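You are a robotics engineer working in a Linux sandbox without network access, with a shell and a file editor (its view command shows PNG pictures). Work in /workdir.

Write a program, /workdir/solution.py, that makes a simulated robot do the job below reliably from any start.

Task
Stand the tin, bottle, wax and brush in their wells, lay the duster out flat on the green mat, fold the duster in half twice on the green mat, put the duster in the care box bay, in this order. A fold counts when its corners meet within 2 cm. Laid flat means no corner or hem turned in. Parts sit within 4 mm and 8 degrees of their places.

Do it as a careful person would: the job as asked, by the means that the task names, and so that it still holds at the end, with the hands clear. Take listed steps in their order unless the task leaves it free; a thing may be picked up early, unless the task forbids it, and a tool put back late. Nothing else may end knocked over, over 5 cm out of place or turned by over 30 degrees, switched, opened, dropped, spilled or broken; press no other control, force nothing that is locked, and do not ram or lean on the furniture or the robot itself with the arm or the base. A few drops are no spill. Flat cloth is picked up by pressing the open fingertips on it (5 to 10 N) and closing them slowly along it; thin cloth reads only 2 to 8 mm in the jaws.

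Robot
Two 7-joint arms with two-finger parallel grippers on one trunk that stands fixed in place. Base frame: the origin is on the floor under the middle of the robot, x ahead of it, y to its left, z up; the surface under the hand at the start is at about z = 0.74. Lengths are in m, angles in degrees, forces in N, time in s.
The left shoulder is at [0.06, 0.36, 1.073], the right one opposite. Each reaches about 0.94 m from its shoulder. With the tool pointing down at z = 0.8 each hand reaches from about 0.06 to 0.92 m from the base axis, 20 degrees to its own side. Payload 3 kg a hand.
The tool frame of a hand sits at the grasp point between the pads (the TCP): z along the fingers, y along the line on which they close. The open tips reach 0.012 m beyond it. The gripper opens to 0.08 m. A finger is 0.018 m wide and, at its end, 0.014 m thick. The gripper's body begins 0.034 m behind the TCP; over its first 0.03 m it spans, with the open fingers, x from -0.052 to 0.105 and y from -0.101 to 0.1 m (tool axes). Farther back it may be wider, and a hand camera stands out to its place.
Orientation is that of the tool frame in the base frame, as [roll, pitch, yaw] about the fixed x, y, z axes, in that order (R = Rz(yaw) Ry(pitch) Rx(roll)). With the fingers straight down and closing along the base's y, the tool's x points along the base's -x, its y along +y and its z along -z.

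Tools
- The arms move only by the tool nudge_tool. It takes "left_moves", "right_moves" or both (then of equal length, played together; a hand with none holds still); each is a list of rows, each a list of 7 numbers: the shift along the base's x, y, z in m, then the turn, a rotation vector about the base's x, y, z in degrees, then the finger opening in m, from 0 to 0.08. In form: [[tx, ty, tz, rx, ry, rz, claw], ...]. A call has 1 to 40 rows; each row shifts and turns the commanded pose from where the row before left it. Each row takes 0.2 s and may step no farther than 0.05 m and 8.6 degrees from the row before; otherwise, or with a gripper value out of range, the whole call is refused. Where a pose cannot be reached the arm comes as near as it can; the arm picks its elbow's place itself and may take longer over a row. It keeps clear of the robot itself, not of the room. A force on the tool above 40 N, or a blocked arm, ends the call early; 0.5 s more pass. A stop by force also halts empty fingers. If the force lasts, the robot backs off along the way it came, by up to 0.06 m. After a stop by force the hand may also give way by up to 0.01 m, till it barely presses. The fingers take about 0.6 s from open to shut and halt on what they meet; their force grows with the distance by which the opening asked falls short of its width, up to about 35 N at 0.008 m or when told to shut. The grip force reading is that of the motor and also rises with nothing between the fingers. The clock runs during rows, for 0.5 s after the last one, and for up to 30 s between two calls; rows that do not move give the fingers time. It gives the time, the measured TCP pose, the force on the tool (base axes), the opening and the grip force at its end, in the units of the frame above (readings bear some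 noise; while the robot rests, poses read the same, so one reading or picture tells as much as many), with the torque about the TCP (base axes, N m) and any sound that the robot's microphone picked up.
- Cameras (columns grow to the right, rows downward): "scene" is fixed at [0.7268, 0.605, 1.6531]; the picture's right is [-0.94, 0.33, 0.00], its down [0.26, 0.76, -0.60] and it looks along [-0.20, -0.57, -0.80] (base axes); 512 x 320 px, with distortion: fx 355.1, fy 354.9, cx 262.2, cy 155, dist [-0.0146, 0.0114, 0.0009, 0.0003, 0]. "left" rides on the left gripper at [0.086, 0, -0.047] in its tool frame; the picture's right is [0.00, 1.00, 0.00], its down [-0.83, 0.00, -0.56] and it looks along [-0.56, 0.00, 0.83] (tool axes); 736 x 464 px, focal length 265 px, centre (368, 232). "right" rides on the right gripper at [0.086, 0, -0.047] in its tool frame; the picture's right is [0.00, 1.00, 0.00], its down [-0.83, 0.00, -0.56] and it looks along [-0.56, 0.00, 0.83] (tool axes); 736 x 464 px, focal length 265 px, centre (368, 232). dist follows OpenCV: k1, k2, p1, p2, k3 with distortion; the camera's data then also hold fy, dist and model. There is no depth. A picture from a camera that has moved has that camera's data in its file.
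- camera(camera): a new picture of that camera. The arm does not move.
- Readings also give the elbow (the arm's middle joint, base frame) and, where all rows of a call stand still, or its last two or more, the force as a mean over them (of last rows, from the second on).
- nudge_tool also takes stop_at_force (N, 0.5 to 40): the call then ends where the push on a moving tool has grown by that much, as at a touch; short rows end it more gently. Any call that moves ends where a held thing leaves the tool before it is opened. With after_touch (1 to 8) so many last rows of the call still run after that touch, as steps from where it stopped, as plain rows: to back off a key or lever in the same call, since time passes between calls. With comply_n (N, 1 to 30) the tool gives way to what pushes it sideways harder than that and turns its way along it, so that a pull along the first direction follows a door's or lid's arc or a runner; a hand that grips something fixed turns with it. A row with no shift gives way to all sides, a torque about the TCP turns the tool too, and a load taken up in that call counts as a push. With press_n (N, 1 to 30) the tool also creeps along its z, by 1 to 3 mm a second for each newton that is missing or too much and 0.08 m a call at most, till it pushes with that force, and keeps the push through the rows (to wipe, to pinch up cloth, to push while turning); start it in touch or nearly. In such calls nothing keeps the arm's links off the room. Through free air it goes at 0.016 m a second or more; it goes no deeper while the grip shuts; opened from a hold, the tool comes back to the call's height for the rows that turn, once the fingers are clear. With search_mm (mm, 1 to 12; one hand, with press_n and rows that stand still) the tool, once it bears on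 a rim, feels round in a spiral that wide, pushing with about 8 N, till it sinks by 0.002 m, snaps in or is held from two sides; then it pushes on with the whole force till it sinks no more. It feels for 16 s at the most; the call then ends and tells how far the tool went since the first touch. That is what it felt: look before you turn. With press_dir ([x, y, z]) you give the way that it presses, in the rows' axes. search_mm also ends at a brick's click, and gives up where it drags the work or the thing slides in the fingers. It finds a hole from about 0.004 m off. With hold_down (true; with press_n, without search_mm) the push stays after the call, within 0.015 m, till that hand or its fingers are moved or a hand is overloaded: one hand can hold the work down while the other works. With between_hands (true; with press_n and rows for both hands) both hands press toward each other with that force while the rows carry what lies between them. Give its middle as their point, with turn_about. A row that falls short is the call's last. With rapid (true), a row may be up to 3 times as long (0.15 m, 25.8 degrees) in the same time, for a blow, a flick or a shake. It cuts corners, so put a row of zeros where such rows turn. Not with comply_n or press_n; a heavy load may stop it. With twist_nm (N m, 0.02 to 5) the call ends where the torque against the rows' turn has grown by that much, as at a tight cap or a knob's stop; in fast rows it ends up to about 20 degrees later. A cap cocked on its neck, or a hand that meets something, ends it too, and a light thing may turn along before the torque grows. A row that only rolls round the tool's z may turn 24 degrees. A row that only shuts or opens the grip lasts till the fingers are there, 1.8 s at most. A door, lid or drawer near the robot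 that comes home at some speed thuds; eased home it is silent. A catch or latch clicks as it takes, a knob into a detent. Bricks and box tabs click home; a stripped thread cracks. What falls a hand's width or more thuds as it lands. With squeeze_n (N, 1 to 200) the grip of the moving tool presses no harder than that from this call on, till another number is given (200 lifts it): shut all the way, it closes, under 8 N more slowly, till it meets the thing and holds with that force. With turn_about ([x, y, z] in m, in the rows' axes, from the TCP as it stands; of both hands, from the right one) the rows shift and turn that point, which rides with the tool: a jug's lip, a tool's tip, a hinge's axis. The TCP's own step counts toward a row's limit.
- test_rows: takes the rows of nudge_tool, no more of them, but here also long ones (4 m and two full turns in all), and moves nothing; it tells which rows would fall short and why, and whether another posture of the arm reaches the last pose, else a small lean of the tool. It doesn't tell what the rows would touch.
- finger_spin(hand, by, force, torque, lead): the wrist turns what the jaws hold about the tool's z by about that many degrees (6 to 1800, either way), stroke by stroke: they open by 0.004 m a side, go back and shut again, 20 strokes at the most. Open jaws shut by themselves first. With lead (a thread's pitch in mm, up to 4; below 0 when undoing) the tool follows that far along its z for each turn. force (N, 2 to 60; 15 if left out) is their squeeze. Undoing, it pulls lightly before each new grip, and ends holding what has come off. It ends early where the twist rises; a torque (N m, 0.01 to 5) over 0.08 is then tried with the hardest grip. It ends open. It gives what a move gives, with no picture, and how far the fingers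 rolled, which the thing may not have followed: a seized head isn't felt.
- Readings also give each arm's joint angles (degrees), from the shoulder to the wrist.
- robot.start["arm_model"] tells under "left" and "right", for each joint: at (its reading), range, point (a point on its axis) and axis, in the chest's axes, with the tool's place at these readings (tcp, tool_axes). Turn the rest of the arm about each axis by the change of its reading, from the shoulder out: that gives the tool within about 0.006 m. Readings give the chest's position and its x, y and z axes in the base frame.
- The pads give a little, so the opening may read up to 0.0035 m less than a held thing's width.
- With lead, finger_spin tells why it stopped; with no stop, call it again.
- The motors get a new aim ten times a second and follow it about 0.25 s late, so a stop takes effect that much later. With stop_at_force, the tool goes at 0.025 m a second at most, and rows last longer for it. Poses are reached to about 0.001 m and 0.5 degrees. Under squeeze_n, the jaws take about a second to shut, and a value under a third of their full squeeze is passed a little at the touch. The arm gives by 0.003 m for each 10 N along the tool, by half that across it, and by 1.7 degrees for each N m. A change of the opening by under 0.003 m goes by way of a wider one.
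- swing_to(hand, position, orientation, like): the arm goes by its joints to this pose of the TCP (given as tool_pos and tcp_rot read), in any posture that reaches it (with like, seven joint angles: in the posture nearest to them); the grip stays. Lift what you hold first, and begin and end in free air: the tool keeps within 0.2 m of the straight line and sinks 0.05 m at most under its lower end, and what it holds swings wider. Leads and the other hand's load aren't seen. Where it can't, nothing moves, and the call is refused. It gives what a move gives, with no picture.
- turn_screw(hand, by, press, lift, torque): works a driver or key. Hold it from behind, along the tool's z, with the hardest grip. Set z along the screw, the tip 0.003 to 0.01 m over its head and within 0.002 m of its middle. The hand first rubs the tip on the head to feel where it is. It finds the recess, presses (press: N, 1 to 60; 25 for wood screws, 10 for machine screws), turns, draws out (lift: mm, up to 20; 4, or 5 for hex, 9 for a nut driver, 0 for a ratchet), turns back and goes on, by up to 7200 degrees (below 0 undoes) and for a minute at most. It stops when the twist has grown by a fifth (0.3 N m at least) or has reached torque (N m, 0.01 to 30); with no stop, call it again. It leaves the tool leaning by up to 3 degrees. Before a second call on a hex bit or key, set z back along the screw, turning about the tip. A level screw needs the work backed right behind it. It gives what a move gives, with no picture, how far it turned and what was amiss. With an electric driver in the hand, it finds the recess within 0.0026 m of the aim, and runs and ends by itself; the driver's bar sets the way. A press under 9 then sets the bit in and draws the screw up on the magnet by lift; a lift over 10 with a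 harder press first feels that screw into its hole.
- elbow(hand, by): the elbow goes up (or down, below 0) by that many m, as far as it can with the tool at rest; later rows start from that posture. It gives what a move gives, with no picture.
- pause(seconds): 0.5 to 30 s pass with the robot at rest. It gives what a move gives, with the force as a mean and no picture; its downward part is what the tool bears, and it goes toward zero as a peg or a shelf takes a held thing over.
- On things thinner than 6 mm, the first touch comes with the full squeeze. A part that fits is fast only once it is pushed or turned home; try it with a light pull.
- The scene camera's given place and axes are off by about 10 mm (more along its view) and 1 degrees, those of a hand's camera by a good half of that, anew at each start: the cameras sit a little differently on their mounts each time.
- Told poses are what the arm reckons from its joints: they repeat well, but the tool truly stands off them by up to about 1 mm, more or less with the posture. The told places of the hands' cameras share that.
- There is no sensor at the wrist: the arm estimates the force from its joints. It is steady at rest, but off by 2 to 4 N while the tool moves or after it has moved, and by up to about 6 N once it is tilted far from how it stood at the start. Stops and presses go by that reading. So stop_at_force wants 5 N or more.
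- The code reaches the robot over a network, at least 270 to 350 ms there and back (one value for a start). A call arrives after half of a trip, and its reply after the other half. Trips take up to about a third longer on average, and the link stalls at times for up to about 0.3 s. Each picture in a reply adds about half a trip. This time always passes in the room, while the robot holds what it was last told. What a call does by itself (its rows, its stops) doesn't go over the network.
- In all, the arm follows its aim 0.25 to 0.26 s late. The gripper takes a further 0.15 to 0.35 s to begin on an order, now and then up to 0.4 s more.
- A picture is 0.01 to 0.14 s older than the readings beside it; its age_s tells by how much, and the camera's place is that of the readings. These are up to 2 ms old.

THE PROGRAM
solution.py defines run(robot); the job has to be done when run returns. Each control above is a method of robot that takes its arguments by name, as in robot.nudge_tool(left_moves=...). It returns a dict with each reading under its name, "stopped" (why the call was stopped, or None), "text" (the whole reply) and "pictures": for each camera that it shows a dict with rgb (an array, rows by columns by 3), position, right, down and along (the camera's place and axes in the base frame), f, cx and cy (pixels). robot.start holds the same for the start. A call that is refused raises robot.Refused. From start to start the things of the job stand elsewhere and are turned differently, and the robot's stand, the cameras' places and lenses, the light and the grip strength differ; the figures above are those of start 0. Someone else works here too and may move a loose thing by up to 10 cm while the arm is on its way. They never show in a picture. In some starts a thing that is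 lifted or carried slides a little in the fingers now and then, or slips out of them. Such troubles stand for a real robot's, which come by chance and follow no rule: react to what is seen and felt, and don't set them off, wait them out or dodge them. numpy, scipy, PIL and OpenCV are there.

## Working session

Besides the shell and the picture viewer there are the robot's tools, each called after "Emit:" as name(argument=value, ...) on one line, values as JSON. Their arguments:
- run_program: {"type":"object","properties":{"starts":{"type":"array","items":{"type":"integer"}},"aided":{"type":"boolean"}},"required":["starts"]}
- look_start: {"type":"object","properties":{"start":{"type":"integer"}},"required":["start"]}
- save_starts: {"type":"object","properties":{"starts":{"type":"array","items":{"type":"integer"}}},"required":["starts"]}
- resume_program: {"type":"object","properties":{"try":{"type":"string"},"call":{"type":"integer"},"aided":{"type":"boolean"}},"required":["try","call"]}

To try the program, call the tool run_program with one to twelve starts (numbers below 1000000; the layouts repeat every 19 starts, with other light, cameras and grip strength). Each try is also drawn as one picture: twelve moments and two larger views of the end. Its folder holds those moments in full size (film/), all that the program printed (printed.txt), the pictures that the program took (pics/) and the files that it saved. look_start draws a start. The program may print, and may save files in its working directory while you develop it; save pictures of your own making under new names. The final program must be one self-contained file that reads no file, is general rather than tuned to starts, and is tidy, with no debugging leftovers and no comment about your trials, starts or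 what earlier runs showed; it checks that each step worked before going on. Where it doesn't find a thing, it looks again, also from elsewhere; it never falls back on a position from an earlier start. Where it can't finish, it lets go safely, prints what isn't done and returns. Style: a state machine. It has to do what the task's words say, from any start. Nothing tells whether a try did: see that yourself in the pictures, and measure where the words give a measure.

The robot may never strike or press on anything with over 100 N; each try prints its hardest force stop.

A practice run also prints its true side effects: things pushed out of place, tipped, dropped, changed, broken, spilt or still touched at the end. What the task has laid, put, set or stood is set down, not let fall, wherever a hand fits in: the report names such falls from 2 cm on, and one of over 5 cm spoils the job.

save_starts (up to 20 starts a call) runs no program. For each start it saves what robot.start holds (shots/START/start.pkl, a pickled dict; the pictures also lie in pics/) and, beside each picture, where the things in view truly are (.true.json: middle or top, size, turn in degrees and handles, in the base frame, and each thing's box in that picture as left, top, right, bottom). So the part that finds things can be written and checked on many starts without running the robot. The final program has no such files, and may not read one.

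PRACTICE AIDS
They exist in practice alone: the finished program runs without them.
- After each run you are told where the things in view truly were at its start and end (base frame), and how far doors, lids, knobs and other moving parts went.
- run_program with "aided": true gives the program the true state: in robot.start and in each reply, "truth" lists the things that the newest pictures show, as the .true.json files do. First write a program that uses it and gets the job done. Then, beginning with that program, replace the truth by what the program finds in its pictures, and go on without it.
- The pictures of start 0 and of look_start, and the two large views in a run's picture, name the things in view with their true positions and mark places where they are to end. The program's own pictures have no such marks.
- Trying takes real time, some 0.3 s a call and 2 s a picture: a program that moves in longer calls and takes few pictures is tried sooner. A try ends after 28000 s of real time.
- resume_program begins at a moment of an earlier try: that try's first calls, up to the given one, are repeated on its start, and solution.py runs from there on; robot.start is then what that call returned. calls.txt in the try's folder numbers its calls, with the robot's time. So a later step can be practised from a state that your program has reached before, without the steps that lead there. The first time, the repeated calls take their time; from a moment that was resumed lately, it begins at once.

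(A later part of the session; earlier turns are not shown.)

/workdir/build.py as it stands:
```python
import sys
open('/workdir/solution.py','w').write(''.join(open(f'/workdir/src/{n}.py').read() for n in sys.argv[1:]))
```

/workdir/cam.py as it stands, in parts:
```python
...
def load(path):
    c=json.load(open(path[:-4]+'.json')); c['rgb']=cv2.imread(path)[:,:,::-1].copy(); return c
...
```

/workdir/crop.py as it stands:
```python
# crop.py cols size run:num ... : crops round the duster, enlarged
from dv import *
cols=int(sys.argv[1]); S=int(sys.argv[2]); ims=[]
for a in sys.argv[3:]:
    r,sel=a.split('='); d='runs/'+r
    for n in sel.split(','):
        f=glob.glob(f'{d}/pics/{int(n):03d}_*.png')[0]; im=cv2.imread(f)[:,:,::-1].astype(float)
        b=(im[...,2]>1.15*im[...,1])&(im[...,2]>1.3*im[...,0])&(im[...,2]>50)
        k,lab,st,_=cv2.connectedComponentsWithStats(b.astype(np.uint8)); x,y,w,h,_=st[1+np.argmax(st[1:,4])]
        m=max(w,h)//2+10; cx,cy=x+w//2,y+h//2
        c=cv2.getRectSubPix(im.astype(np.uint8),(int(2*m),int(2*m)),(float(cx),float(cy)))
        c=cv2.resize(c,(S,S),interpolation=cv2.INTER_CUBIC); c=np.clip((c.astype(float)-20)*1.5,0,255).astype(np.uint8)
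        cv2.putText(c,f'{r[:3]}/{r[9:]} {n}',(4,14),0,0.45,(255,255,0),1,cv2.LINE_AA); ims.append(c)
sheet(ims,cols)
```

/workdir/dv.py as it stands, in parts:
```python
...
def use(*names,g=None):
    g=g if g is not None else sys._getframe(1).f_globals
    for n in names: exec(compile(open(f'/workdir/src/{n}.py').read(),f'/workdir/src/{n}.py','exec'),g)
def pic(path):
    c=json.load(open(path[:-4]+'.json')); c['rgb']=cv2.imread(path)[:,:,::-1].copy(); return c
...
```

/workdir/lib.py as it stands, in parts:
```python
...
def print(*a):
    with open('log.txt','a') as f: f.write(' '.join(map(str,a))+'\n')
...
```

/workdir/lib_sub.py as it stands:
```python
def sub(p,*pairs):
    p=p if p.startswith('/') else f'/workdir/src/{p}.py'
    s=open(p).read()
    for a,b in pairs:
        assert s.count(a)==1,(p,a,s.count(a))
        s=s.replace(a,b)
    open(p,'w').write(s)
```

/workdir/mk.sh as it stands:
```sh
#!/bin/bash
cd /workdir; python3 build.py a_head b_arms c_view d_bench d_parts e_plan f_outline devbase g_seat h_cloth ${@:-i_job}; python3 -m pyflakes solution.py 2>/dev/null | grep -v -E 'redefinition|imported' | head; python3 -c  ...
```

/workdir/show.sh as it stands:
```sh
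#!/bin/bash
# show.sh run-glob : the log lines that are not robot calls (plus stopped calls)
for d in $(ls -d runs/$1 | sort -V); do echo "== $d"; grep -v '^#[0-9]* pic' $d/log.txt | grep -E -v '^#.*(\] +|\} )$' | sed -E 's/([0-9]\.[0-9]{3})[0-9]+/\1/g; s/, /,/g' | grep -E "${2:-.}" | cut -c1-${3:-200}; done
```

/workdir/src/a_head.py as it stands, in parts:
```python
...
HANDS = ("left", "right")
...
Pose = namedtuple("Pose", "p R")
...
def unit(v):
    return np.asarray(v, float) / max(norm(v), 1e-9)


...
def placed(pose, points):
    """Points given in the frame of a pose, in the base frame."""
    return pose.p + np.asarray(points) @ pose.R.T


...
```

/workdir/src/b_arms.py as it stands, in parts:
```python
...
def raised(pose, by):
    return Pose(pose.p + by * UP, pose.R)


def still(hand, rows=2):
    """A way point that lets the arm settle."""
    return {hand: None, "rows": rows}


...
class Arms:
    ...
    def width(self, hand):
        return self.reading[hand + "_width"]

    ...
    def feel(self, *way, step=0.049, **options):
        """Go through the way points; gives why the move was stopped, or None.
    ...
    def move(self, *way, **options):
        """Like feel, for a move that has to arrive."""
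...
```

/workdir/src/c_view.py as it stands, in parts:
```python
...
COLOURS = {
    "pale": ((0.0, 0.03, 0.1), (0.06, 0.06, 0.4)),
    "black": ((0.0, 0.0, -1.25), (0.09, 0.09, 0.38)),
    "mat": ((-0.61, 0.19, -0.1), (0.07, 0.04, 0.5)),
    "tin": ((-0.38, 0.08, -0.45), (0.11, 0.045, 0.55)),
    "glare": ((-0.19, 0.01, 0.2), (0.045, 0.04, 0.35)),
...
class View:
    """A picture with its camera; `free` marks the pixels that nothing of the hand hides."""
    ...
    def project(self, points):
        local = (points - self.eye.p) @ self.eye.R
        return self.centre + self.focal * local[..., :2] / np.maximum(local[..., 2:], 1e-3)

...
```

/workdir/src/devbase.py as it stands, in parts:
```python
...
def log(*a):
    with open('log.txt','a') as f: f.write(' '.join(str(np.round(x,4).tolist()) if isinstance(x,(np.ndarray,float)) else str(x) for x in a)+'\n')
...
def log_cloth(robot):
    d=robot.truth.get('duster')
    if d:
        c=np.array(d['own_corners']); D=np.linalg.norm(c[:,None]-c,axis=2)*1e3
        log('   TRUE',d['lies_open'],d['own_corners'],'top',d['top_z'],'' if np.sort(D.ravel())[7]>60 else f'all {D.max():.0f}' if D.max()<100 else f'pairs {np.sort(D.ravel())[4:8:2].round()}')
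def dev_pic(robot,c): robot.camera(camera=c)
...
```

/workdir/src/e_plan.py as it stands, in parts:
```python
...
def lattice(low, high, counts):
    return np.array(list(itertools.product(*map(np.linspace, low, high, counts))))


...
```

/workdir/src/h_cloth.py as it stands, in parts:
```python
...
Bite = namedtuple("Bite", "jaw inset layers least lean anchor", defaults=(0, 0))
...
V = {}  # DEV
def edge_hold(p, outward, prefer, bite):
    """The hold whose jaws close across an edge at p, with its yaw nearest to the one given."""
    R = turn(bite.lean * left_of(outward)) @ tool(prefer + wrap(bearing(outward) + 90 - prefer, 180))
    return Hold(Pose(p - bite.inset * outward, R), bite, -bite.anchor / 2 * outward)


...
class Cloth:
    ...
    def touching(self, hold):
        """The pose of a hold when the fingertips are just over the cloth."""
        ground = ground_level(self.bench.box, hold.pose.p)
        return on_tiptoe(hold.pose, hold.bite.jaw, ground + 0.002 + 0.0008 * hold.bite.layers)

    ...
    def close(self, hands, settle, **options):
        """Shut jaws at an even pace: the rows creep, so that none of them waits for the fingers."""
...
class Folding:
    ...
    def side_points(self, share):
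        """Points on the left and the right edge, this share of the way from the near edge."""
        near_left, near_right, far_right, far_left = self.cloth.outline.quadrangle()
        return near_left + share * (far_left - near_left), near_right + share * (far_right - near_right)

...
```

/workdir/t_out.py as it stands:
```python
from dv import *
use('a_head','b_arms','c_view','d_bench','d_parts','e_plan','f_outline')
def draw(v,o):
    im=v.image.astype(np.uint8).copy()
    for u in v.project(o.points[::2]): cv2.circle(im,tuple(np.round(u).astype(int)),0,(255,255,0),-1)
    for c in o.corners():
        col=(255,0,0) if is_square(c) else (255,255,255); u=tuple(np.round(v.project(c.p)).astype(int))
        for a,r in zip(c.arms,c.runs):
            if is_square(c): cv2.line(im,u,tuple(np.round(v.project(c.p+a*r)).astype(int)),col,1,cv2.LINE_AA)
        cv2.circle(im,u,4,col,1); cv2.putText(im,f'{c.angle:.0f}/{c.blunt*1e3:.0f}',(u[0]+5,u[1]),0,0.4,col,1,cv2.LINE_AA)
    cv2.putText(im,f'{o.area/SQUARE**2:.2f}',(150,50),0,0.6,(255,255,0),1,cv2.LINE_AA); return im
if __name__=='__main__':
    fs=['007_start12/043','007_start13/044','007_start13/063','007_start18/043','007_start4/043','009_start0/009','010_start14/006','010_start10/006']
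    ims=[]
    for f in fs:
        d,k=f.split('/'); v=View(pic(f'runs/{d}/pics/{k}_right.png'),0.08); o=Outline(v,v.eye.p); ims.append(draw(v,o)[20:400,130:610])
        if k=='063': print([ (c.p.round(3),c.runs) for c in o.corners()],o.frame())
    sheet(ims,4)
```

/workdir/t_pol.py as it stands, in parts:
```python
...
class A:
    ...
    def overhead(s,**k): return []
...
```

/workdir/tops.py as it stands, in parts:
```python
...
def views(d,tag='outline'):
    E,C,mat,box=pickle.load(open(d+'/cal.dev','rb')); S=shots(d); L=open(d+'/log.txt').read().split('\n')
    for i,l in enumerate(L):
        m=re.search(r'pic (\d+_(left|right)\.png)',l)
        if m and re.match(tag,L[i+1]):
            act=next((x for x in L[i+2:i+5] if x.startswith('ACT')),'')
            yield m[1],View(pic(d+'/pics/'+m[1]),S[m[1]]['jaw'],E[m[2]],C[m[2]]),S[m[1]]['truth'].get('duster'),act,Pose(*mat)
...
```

View /workdir/v/m.png

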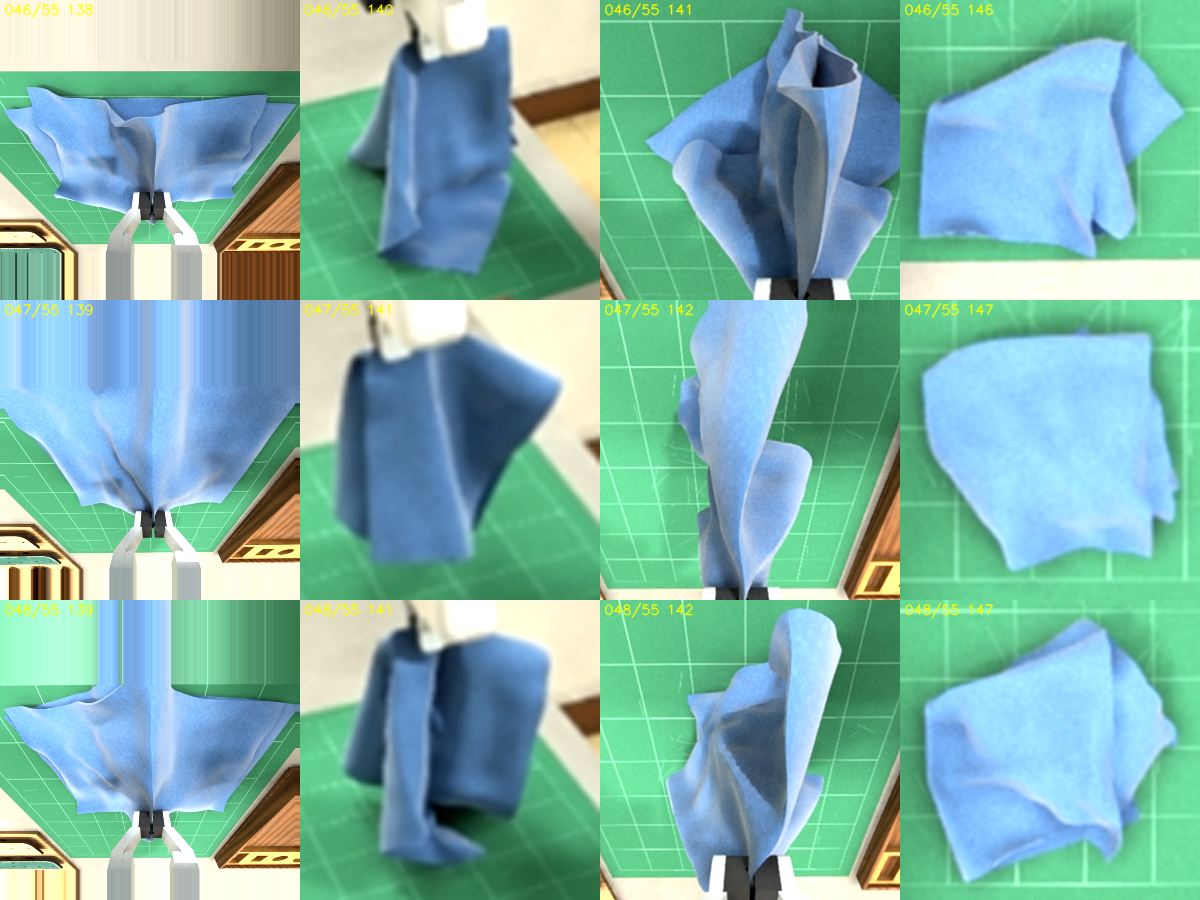

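```bash
cd /workdir; python3 crop.py 6 265 045_start36=134,146 045_start55=126,138 045_start64=169,180 045_start68=080,093 045_start30=078,091 045_start65=120,131; python3 - <<'E'
import cv2,numpy as np
a=cv2.imread('/workdir/v/m.png'); b=cv2.imread('/workdir/runs/045_start66/pics/161_right.png'); c=cv2.imread('/workdir/runs/045_start66/pics/159_right.png')
r=np.hstack([b,c]); r=np.pad(r,((0,0),(0,a.shape[1]-r.shape[1]),(0,0))); cv2.imwrite('/workdir/v/m.png',np.vstack([a,r]))
E
grep -n -A14 'def blueness' src/c_view.py; grep -n 'cast' src/c_view.py
```

```text
89:    def blueness(self):
90-        """Above zero on the duster, below on the mat, the table and the box."""
91-        return -self.colour[..., 1] - 0.1 + np.minimum(0, -self.colour[..., 0] - 0.05)
92-
93-    def _hide_fingers(self, jaw):
94-        tip = box_corners((-0.012, -0.002, -0.012), (0.011, 0.016, 0.013))
95-        root = box_corners((-0.013, 0.0, -0.042), (0.013, 0.028, -0.012))
96-        for side, block in itertools.product((1, -1), (tip, root)):
97-            local = ((block + [0, jaw / 2, 0]) * [1, side, 1] - CAMERA_AT) @ CAMERA_AXES.T
98-            self.hide(placed(self.told, local))
99-
100-    def hide(self, points):
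101-        uv = np.clip(self.project(points), -2000, 2000).astype(np.int32)
102-        cv2.fillConvexPoly(self.free, cv2.convexHull(uv), 0)
103-
47:    def __init__(self, picture, jaw=None, error=np.zeros(6), cast=None):
58:        self._balance(cast)
60:    def _balance(self, cast):
61:        """Take out the camera's colour cast and exposure, by the grey of the table."""
69:        if cast is None:
70:            cast = seen[-1, :2]
72:                near = np.linalg.norm(seen[:, :2] - cast, axis=1) < window
73:                cast = np.median(np.vstack([seen[near, :2], cast]), 0)
74:        plain = np.minimum(*[np.linalg.norm(seen[:, :2] - cast - COLOURS[name][0][:2], axis=1)
77:        self.cast = cast
78:        self.colour -= np.float32([*cast, np.median(seen[plain, 2])])
```

View /workdir/v/m.png

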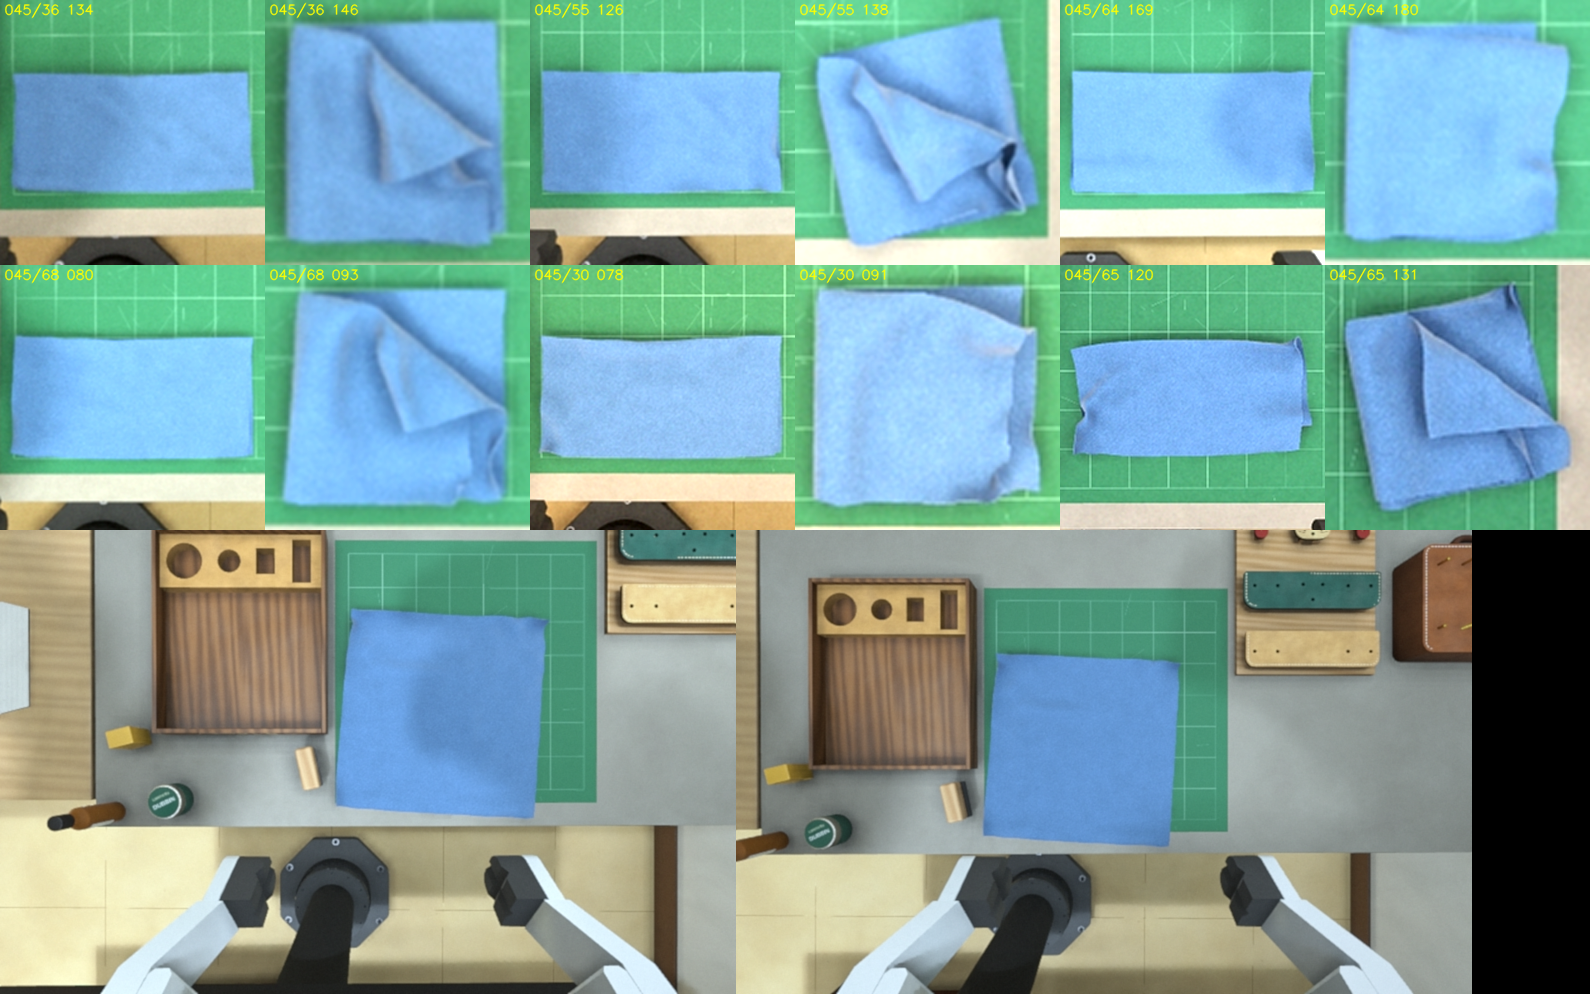

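```bash
cd /workdir; sed -n 1,92p src/c_view.py; python3 - <<'E'
from tops import *
d='runs/045_start66'
E,C,mat,box=pickle.load(open(d+'/cal.dev','rb')); print(C)
for name,v,t,act,mat in list(views(d))[-2:]:
    for nm,p in (('table',(0.5,0.1)),('table',(0.6,-0.6)),('cloth',(0.6,-0.2)),('mat',(0.82,-0.3))):
        u,w=np.round(v.project(np.array([*p,0.74]))).astype(int); print(name,nm,v.colour[w-3:w+4,u-3:u+4].mean((0,1)).round(3),v.image[w,u])
for d in sorted(glob.glob('runs/04[45]*')): print(d[5:],{k:v.round(2).tolist() for k,v in pickle.load(open(d+'/cal.dev','rb'))[1].items()},end='; ')
E
```

```text
# ------------------------------------------------------------------ pictures

CAMERA_AT = np.array([0.086, 0.0, -0.047])
CAMERA_AXES = np.array([[0.0, 1.0, 0.0], [-0.829, 0.0, -0.559], [-0.559, 0.0, 0.829]])
CAMERA_TILT = 34.0


# Mean and scatter of log(red / green), log(green / blue) and log(green), the table being zero.
COLOURS = {
    "pale": ((0.0, 0.03, 0.1), (0.06, 0.06, 0.4)),
    "black": ((0.0, 0.0, -1.25), (0.09, 0.09, 0.38)),
    "mat": ((-0.61, 0.19, -0.1), (0.07, 0.04, 0.5)),
    "tin": ((-0.38, 0.08, -0.45), (0.11, 0.045, 0.55)),
    "glare": ((-0.19, 0.01, 0.2), (0.045, 0.04, 0.35)),
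    "sheen": ((-0.01, -0.04, -0.65), (0.04, 0.04, 0.18)),
    "amber": ((0.41, 0.72, -0.8), (0.06, 0.22, 0.35)),
    "wax": ((0.16, 0.72, -0.1), (0.045, 0.15, 0.5)),
    "beech": ((0.17, 0.25, -0.05), (0.035, 0.055, 0.4)),
    "walnut": ((0.28, 0.22, -0.5), (0.05, 0.1, 0.35)),
    "tan": ((0.23, 0.41, 0.05), (0.03, 0.04, 0.3)),
}


def eye_pose(target, yaw, tilt, distance):
    """Tool pose whose camera looks at the target, tilted off the vertical towards yaw."""
    R = tool(yaw, tilt - CAMERA_TILT)
    return Pose(np.array(target) - distance * R @ CAMERA_AXES[2] - R @ CAMERA_AT, R)


def box_corners(low, high):
    return np.array(list(itertools.product(*zip(low, high))))


def sample(image, uv):
    """Values of an image at pixel positions of any shape."""
    flat = uv.reshape(-1, uv.shape[-2], 2).astype(np.float32)
    values = cv2.remap(image, flat[..., 0], flat[..., 1], cv2.INTER_LINEAR,
                       borderMode=cv2.BORDER_REPLICATE)
    return values.reshape(uv.shape[:-1] + image.shape[2:])


class View:
    """A picture with its camera; `free` marks the pixels that nothing of the hand hides."""

    def __init__(self, picture, jaw=None, error=np.zeros(6), cast=None):
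        self.image = cv2.GaussianBlur(picture["rgb"].astype(np.float32), (0, 0), 0.7)
        self.told = Pose(np.array(picture["position"], float), Rotation.from_matrix(
            np.array([picture[k] for k in ("right", "down", "along")], float).T).as_matrix())
        self.eye = self.corrected(error).eye
        self.focal = np.array([picture["f"], picture.get("fy", picture["f"])])
        self.centre = np.array([picture["cx"], picture["cy"]]) - 0.5
        self.free = np.zeros(self.image.shape[:2], np.float32)
        self.free[2:-2, 2:-2] = 1
        if jaw is not None:
            self._hide_fingers(jaw)
        self._balance(cast)

    def _balance(self, cast):
        """Take out the camera's colour cast and exposure, by the grey of the table."""
        red, green, blue = cv2.split(np.log(self.image + 4))
        self.colour = cv2.merge([red - green, green - blue, green])
        uv = np.stack(np.meshgrid(np.arange(0.0, red.shape[1], 4),
                                  np.arange(0.0, red.shape[0], 4)), -1)
        x, y, _ = self.on_level(uv, TABLE_Z).transpose(2, 0, 1)
        on_bench = (abs(x - 0.7) < 0.35) & (abs(y) < 0.6) & (self.free[::4, ::4] > 0)
        seen = np.vstack([self.colour[::4, ::4][on_bench], [[0.04, 0.1, 4.9]] * 50])
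        if cast is None:
            cast = seen[-1, :2]
            for window in (0.13, 0.08, 0.04):
                near = np.linalg.norm(seen[:, :2] - cast, axis=1) < window
                cast = np.median(np.vstack([seen[near, :2], cast]), 0)
        plain = np.minimum(*[np.linalg.norm(seen[:, :2] - cast - COLOURS[name][0][:2], axis=1)
                             for name in ("pale", "mat")]) < 0.08
        plain[-50:] = True
        self.cast = cast
        self.colour -= np.float32([*cast, np.median(seen[plain, 2])])
        self._likeness = {}

    def likeness(self, paint):
        """How much each pixel looks like one of the named COLOURS, from 0 to 1."""
        if paint not in self._likeness:
            distance = np.min([cv2.transform(((self.colour - mean) / scatter) ** 2, np.ones((1, 3)))
                               for mean, scatter in np.float32([COLOURS[n] for n in paint.split()])], 0)
            self._likeness[paint] = 1 / (1 + (distance / 6) ** 2)
        return self._likeness[paint]

    def blueness(self):
        """Above zero on the duster, below on the mat, the table and the box."""
        return -self.colour[..., 1] - 0.1 + np.minimum(0, -self.colour[..., 0] - 0.05)

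{'left': array([0.0492177 , 0.08349752]), 'right': array([0.00794029, 0.1       ])}
159_right.png table [-0.066 -0.075 -0.427] [123.51689  131.61829  127.529015]
159_right.png table [-0.069 -0.088 -0.185] [158.08276 168.12909 165.9733 ]
159_right.png cloth [-0.415 -0.438 -0.286] [ 98.315956 150.19142  212.07669 ]
159_right.png mat [-0.703  0.11  -0.291] [ 71.677315 148.27919  119.31268 ]
161_right.png table [-0.068 -0.079 -0.454] [138.40788 147.29472 143.79922]
161_right.png table [-0.068 -0.082 -0.308] [161.47269 171.60237 168.15   ]
161_right.png cloth [-0.421 -0.434 -0.443] [ 95.25657 147.716   207.29596]
161_right.png mat [-0.705  0.133 -0.449] [ 71.76079  148.81604  116.708305]
044_start18 {'left': [0.03, 0.11], 'right': [0.04, 0.09]}; 044_start38 {'left': [0.09, 0.13], 'right': [0.09, 0.16]}; 044_start40 {'left': [0.08, 0.12], 'right': [0.04, 0.1]}; 044_start43 {'left': [0.11, 0.16], 'right': [0.06, 0.1]}; 044_start45 {'left': [0.06, 0.11], 'right': [0.06, 0.08]}; 044_start46 {'left': [0.1, 0.15], 'right': [0.15, 0.19]}; 044_start47 {'left': [0.04, 0.12], 'right': [0.07, 0.13]}; 044_start48 {'left': [0.08, 0.14], 'right': [0.07, 0.14]}; 044_start49 {'left': [-0.0, 0.06], 'right': [0.03, 0.07]}; 044_start50 {'left': [0.03, 0.07], 'right': [0.05, 0.09]}; 044_start52 {'left': [0.04, 0.12], 'right': [0.05, 0.11]}; 044_start54 {'left': [0.09, 0.16], 'right': [0.08, 0.12]}; 045_start103 {'left': [0.04, 0.1], 'right': [0.07, 0.11]}; 045_start27 {'left': [0.04, 0.07], 'right': [0.05, 0.1]}; 045_start30 {'left': [0.08, 0.16], 'right': [0.1, 0.16]}; 045_start34 {'left': [0.05, 0.1], 'right': [0.12, 0.14]}; 045_start36 {'left': [0.07, 0.12], 'right': [0.05, 0.12]}; 045_start53 {'left': [0.1, 0.17], 'right': [0.04, 0.13]}; 045_start55 {'left': [0.05, 0.11], 'right': [0.04, 0.1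]}; 045_start64 {'left': [0.02, 0.09], 'right': [0.01, 0.08]}; 045_start65 {'left': [0.05, 0.08], 'right': [0.05, 0.09]}; 045_start66 {'left': [0.05, 0.08], 'right': [0.01, 0.1]}; 045_start68 {'left': [0.06, 0.14], 'right': [-0.01, 0.1]}; 045_start84 {'left': [0.03, 0.07], 'right': [0.07, 0.09]}; 
```

```bash
cd /workdir; python3 - <<'E'
from lib_sub import sub
sub('c_view',
("(abs(x - 0.7) < 0.35)","(abs(x - 0.75) < 0.3)"),
('''            cast = seen[-1, :2]
            for window in (0.13, 0.08, 0.04):
''','''            casts, tree = lattice((-0.16, -0.1), (0.24, 0.3), (21, 21)), cKDTree(seen[::3, :2])
            votes = sum(tree.query_ball_point(casts + offset, 0.035, return_length=True) ** 0.5
                        for offset in (0, COLOURS["mat"][0][:2]))
            cast = casts[np.argmax(votes)]
            for window in (0.05, 0.04):
'''),
("def sample(image, uv):",'''def lattice(low, high, counts):
    return np.array(list(itertools.product(*map(np.linspace, low, high, counts))))


def sample(image, uv):'''))
sub('e_plan',('''def lattice(low, high, counts):
    return np.array(list(itertools.product(*map(np.linspace, low, high, counts))))


''',''))
sub('h_cloth',
('''    def crimp(self):
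        """Pinch the four loose corners together, so that they nest."""
        cloth = self.cloth
''','''    def smooth(self):
        """Stroke the top layer's end out, and bend it once against the crease that the scoop has left."""
        cloth, arms = self.cloth, self.arms
        left, right = self.side_points(V.get('ss', 0.08))
        across = unit(right - left)
        hold = edge_hold(right, across, 0, V.get('bite3', Bite(0.03, 0.021, 4, 0)))
        low = cloth.touching(hold)
        inside = Pose(low.p - 0.04 * across, low.R)
        arms.move(*arms.overhead(right=raised(inside, 0.05)), {"right_jaw": hold.bite.jaw})
        arms.move({"right": raised(inside, 0.002)}, {"right": raised(low, 0.002), "step": 0.01}, {"right": low, "rows": 2}, step=0.012)
        log('stroked'); dev_pic(cloth.bench.robot, 'right'); log_cloth(cloth.bench.robot)  # DEV
        cloth.holds = {"right": hold}
        cloth.close(["right"], 0, press_n=6)
        log('pinched', [arms.width('right') * 1000]); dev_pic(cloth.bench.robot, 'right'); log_cloth(cloth.bench.robot)  # DEV
        cloth.holds, start = {}, raised(arms.aim["right"], -V.get('dig', 0.0005))
        arms.feel(*[{"right": placed(start, (0.0003 * (k % 2), 0, 0)), "right_jaw": k / 8 * hold.bite.jaw} for k in range(1, 9)], still("right", 4))
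        log('opened'); dev_pic(cloth.bench.robot, 'right'); log_cloth(cloth.bench.robot)  # DEV
        arms.move({"right": raised(start, 0.08)}, step=0.02)

    def crimp(self):
        """Pinch the four loose corners together, so that they nest."""
        cloth = self.cloth
        if V.get('smooth', 1): return self.smooth()
'''))
E
./mk.sh; cat > t_cast.py <<'E'
from dv import *
use('a_head','b_arms','c_view')
import time
for d in sorted(glob.glob('runs/04[245]*')):
    E,C,mat,box=pickle.load(open(d+'/cal.dev','rb')); mat=Pose(*mat); out=[]
    for h in HANDS:
        fs=[f for f in sorted(glob.glob(d+f'/pics/*_{h}.png'))][:3]; ests=[View(pic(f),0.08).cast for f in fs]
        v=View(pic(fs[-1]),0.08,cast=np.zeros(2))
        pts=placed(mat,lattice((0.21,-0.19,0),(0.24,0.19,0),(4,30,1))); ref=np.median(sample(v.colour,v.project(pts)[None])[0],0)[:2]
        out.append((h,np.abs(np.array(ests)-ref).max(1).round(2).tolist(),'old',np.abs(C[h]-ref).max().round(2).item()))
    if max(max(o[1]) for o in out)>0.035 or max(o[3] for o in out)>0.035: print(d[5:],out)
E
python3 t_cast.py; cat > queue.txt <<'E'
run='045_start55',folds=1,s=0.2,nostow=1,cycles=1
run='045_start55',folds=1,s=0.35,ss=0.15,nostow=1,cycles=1
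E
```

```text
045_start66 [('left', [0.01, 0.01, 0.0], 'old', 0.0), ('right', [0.0, 0.0, 0.0], 'old', 0.09)]
```

Emit:
resume_program(try="045_start55", call=97, aided=true)

```text
start 55: the program ran to its end; ended at 376 s after 22 calls; force stops 0; side effects: none; picture: runs/049_start55/film.png
truly, at the start (base frame, m): dubbin tin middle [0.528, 0.32, 0.754], turned 103.0 degrees; oil bottle middle [0.616, 0.354, 0.779], turned 83.0 degrees; wax block middle [0.529, 0.246, 0.757], turned 122.0 degrees; horsehair brush middle [0.485, 0.165, 0.757], turned -151.0 degrees; duster middle [0.687, -0.172, 0.762], its own corners [[0.655, -0.062, 0.746], [0.669, -0.183, 0.741], [0.787, -0.202, 0.747], [0.617, -0.143, 0.741]], 19% lying open; green mat top [0.678, -0.13, 0.74], turned -90.0 degrees; care box bay top [0.691, 0.195, 0.746], turned -90.0 degrees; wooden care box middle [0.728, 0.195, 0.753], turned -90.0 degrees; pocket panel middle [0.768, -0.445, 0.759], turned -90.0 degrees; order box lid flap middle [0.698, 0.538, 0.741], turned to 0.0 degrees (shut 90.0, open 0.0)
truly, at the end (base frame, m): dubbin tin middle [0.528, 0.32, 0.754], turned 103.0 degrees; oil bottle middle [0.616, 0.354, 0.779], turned 83.0 degrees; wax block middle [0.529, 0.246, 0.757], turned 122.0 degrees; horsehair brush middle [0.485, 0.165, 0.757], turned -151.0 degrees; duster middle [0.569, -0.224, 0.745], its own corners [[0.524, -0.312, 0.747], [0.519, -0.309, 0.757], [0.519, -0.307, 0.758], [0.526, -0.311, 0.745]], 26% lying open; green mat top [0.678, -0.13, 0.74], turned -90.0 degrees; care box bay top [0.691, 0.195, 0.746], turned -90.0 degrees; order box right lid wing middle [0.589, 0.638, 0.741], turned to 0.0 degrees (shut 90.0, open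 0.0); order box right back ear middle [0.58, 0.75, 0.741], turned to 0.0 degrees (shut 90.0, open 0.0); order box lid flap middle [0.698, 0.538, 0.741], turned to 0.0 degrees (shut 90.0, open 0.0); order box lid middle [0.698, 0.641, 0.741], turned to 0.0 degrees (shut 90.0, open 0.0); order box right side middle [0.58, 0.861, 0.741], turned to 0.0 degrees (shut 90.0, open 0.0); order box back wall middle [0.698, 0.749, 0.741], turned to -0.0 degrees (shut 90.0, open 0.0)
truly, parts that move: order box lid flap turns from 90 (shut) to 0 (open) degrees: 0 at the start, 0 to 0 on the way, 0 at the end; order box right lid wing turns from 90 (shut) to 0 (open) degrees: 0 at the start, 0 to 0 on the way, 0 at the end; order box right back ear turns from 90 (shut) to 0 (open) degrees: 0 at the start, 0 to 0 on the way, 0 at the end; order box lid turns from 90 (shut) to 0 (open) degrees: 0 at the start, 0 to 0 on the way, 0 at the end; order box right side turns from 90 (shut) to 0 (open) degrees: 0 at the start, 0 to 0 on the way, 0 at the end; order box back wall turns from 90 (shut) to 0 (open) degrees: -0 at the start, -0 to -0 on the way, -0 at the end
run='045_start55',folds=1,s=0.2,nostow=1,cycles=1
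```

Emit:
resume_program(try="045_start55", call=97, aided=true)

```text
start 55: the program ran to its end; ended at 377 s after 22 calls; force stops 0; side effects: none; picture: runs/050_start55/film.png
truly, at the start (base frame, m): dubbin tin middle [0.528, 0.32, 0.754], turned 103.0 degrees; oil bottle middle [0.616, 0.354, 0.779], turned 83.0 degrees; wax block middle [0.529, 0.246, 0.757], turned 122.0 degrees; horsehair brush middle [0.485, 0.165, 0.757], turned -151.0 degrees; duster middle [0.687, -0.172, 0.762], its own corners [[0.655, -0.062, 0.746], [0.669, -0.183, 0.741], [0.787, -0.202, 0.747], [0.617, -0.143, 0.741]], 19% lying open; green mat top [0.678, -0.13, 0.74], turned -90.0 degrees; care box bay top [0.691, 0.195, 0.746], turned -90.0 degrees; wooden care box middle [0.728, 0.195, 0.753], turned -90.0 degrees; pocket panel middle [0.768, -0.445, 0.759], turned -90.0 degrees; order box lid flap middle [0.698, 0.538, 0.741], turned to 0.0 degrees (shut 90.0, open 0.0)
truly, at the end (base frame, m): dubbin tin middle [0.528, 0.32, 0.754], turned 103.0 degrees; oil bottle middle [0.616, 0.354, 0.779], turned 83.0 degrees; wax block middle [0.529, 0.246, 0.757], turned 122.0 degrees; horsehair brush middle [0.485, 0.165, 0.757], turned -151.0 degrees; duster middle [0.574, -0.275, 0.745], its own corners [[0.515, -0.354, 0.746], [0.516, -0.353, 0.756], [0.506, -0.339, 0.762], [0.517, -0.354, 0.745]], 26% lying open; green mat top [0.678, -0.13, 0.74], turned -90.0 degrees; care box bay top [0.691, 0.195, 0.746], turned -90.0 degrees; order box right lid wing middle [0.589, 0.638, 0.741], turned to 0.0 degrees (shut 90.0, open 0.0); order box right back ear middle [0.58, 0.75, 0.741], turned to 0.0 degrees (shut 90.0, open 0.0); order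 box lid flap middle [0.698, 0.538, 0.741], turned to 0.0 degrees (shut 90.0, open 0.0); order box lid middle [0.698, 0.641, 0.741], turned to 0.0 degrees (shut 90.0, open 0.0); order box right side middle [0.58, 0.861, 0.741], turned to 0.0 degrees (shut 90.0, open 0.0); order box back wall middle [0.698, 0.749, 0.741], turned to -0.0 degrees (shut 90.0, open 0.0)
truly, parts that move: order box lid flap turns from 90 (shut) to 0 (open) degrees: 0 at the start, 0 to 0 on the way, 0 at the end; order box right lid wing turns from 90 (shut) to 0 (open) degrees: 0 at the start, 0 to 0 on the way, 0 at the end; order box right back ear turns from 90 (shut) to 0 (open) degrees: 0 at the start, 0 to 0 on the way, 0 at the end; order box lid turns from 90 (shut) to 0 (open) degrees: 0 at the start, 0 to 0 on the way, 0 at the end; order box right side turns from 90 (shut) to 0 (open) degrees: 0 at the start, 0 to 0 on the way, 0 at the end; order box back wall turns from 90 (shut) to 0 (open) degrees: -0 at the start, -0 to -0 on the way, -0 at the end
run='045_start55',folds=1,s=0.35,ss=0.15,nostow=1,cycles=1
```

```bash
cd /workdir; ./show.sh '049_*' 'VARI|TRUE|ACT|SETB|pinched|sides|stroked|opened|laid' 170;  ./show.sh '050_*' 'VARI|TRUE|ACT|SETB|pinched|sides|stroked|opened|laid' 170; a=""; for r in 049 050; do a="$a ${r}_start55=$(ls runs/${r}_start55/pics | grep png | tail -5 | cut -c1-3 | paste -sd,)"; done; python3 crop.py 5 320 $a
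```

```text
== runs/049_start55
VARIANT run='045_start55',folds=1,s=0.2,nostow=1,cycles=1
   TRUE 0.51 [[0.507,-0.25,0.755],[0.507,0.042,0.743],[0.507,0.043,0.741],[0.511,-0.251,0.749]] top 0.756 pairs [2. 7.]
sides 1 [-3.902,-2.701,-7.373,1.155] 0.977 corner gaps [4,0,0,0]
ACT fold2
pinched [6.100] ['right']
   TRUE 0.48 [[0.505,-0.247,0.754],[0.516,0.02,0.744],[0.512,0.018,0.741],[0.51,-0.249,0.748]] top 0.761 pairs [5. 8.]
laid [4.8]
   TRUE 0.26 [[0.507,-0.25,0.754],[0.514,-0.207,0.758],[0.51,-0.206,0.754],[0.51,-0.252,0.749]] top 0.781 all 46
   TRUE 0.27 [[0.51,-0.28,0.747],[0.507,-0.274,0.76],[0.508,-0.269,0.762],[0.512,-0.279,0.745]] top 0.762 all 20
sides 2 [0.989,4.223,0.469,1.814] 1.024 corner gaps [3,3,3,3]
ACT crimp
stroked
   TRUE 0.26 [[0.522,-0.312,0.746],[0.517,-0.308,0.754],[0.515,-0.305,0.756],[0.525,-0.311,0.744]] top 0.758 all 17
pinched [0.0]
   TRUE 0.26 [[0.522,-0.31,0.748],[0.516,-0.296,0.765],[0.515,-0.295,0.766],[0.525,-0.308,0.746]] top 0.766 all 26
opened
   TRUE 0.26 [[0.524,-0.313,0.745],[0.517,-0.308,0.754],[0.515,-0.304,0.757],[0.526,-0.311,0.742]] top 0.759 all 20
   TRUE 0.26 [[0.524,-0.312,0.747],[0.519,-0.309,0.757],[0.519,-0.307,0.758],[0.526,-0.311,0.745]] top 0.76 all 15
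sides 2 [0.530,5.064,0.012,1.558] 1.023 corner gaps [3,2,4,3]
ACT stow
== runs/050_start55
VARIANT run='045_start55',folds=1,s=0.35,ss=0.15,nostow=1,cycles=1
   TRUE 0.51 [[0.507,-0.25,0.755],[0.507,0.042,0.743],[0.507,0.043,0.741],[0.511,-0.251,0.749]] top 0.756 pairs [2. 7.]
sides 1 [-3.930,-2.693,-7.361,1.153] 0.977 corner gaps [4,0,0,0]
ACT fold2
pinched [6.5] ['right']
   TRUE 0.48 [[0.506,-0.247,0.754],[0.519,0.025,0.754],[0.512,0.018,0.741],[0.51,-0.249,0.748]] top 0.763 pairs [ 7. 16.]
laid [5.100]
   TRUE 0.25 [[0.508,-0.254,0.749],[0.511,-0.213,0.768],[0.51,-0.212,0.755],[0.511,-0.254,0.747]] top 0.775 all 46
   TRUE 0.26 [[0.509,-0.313,0.747],[0.511,-0.312,0.758],[0.508,-0.305,0.76],[0.512,-0.313,0.746]] top 0.762 all 17
sides 2 [1.605,1.788,-1.067,0.033] 1.009 corner gaps [3,2,2,3]
ACT crimp
stroked
   TRUE 0.26 [[0.514,-0.353,0.743],[0.515,-0.351,0.753],[0.51,-0.343,0.755],[0.517,-0.353,0.741]] top 0.758 all 19
pinched [8.5]
   TRUE 0.26 [[0.514,-0.35,0.746],[0.514,-0.348,0.754],[0.508,-0.318,0.758],[0.516,-0.35,0.744]] top 0.76 all 36
opened
   TRUE 0.26 [[0.514,-0.355,0.744],[0.515,-0.354,0.753],[0.503,-0.338,0.758],[0.517,-0.354,0.742]] top 0.759 all 27
   TRUE 0.26 [[0.515,-0.354,0.746],[0.516,-0.353,0.756],[0.506,-0.339,0.762],[0.517,-0.354,0.745]] top 0.762 all 25
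sides 2 [2.996,8.990,2.841,-3.305] 1.037 corner gaps [2,7,5,3]
ACT stow
```

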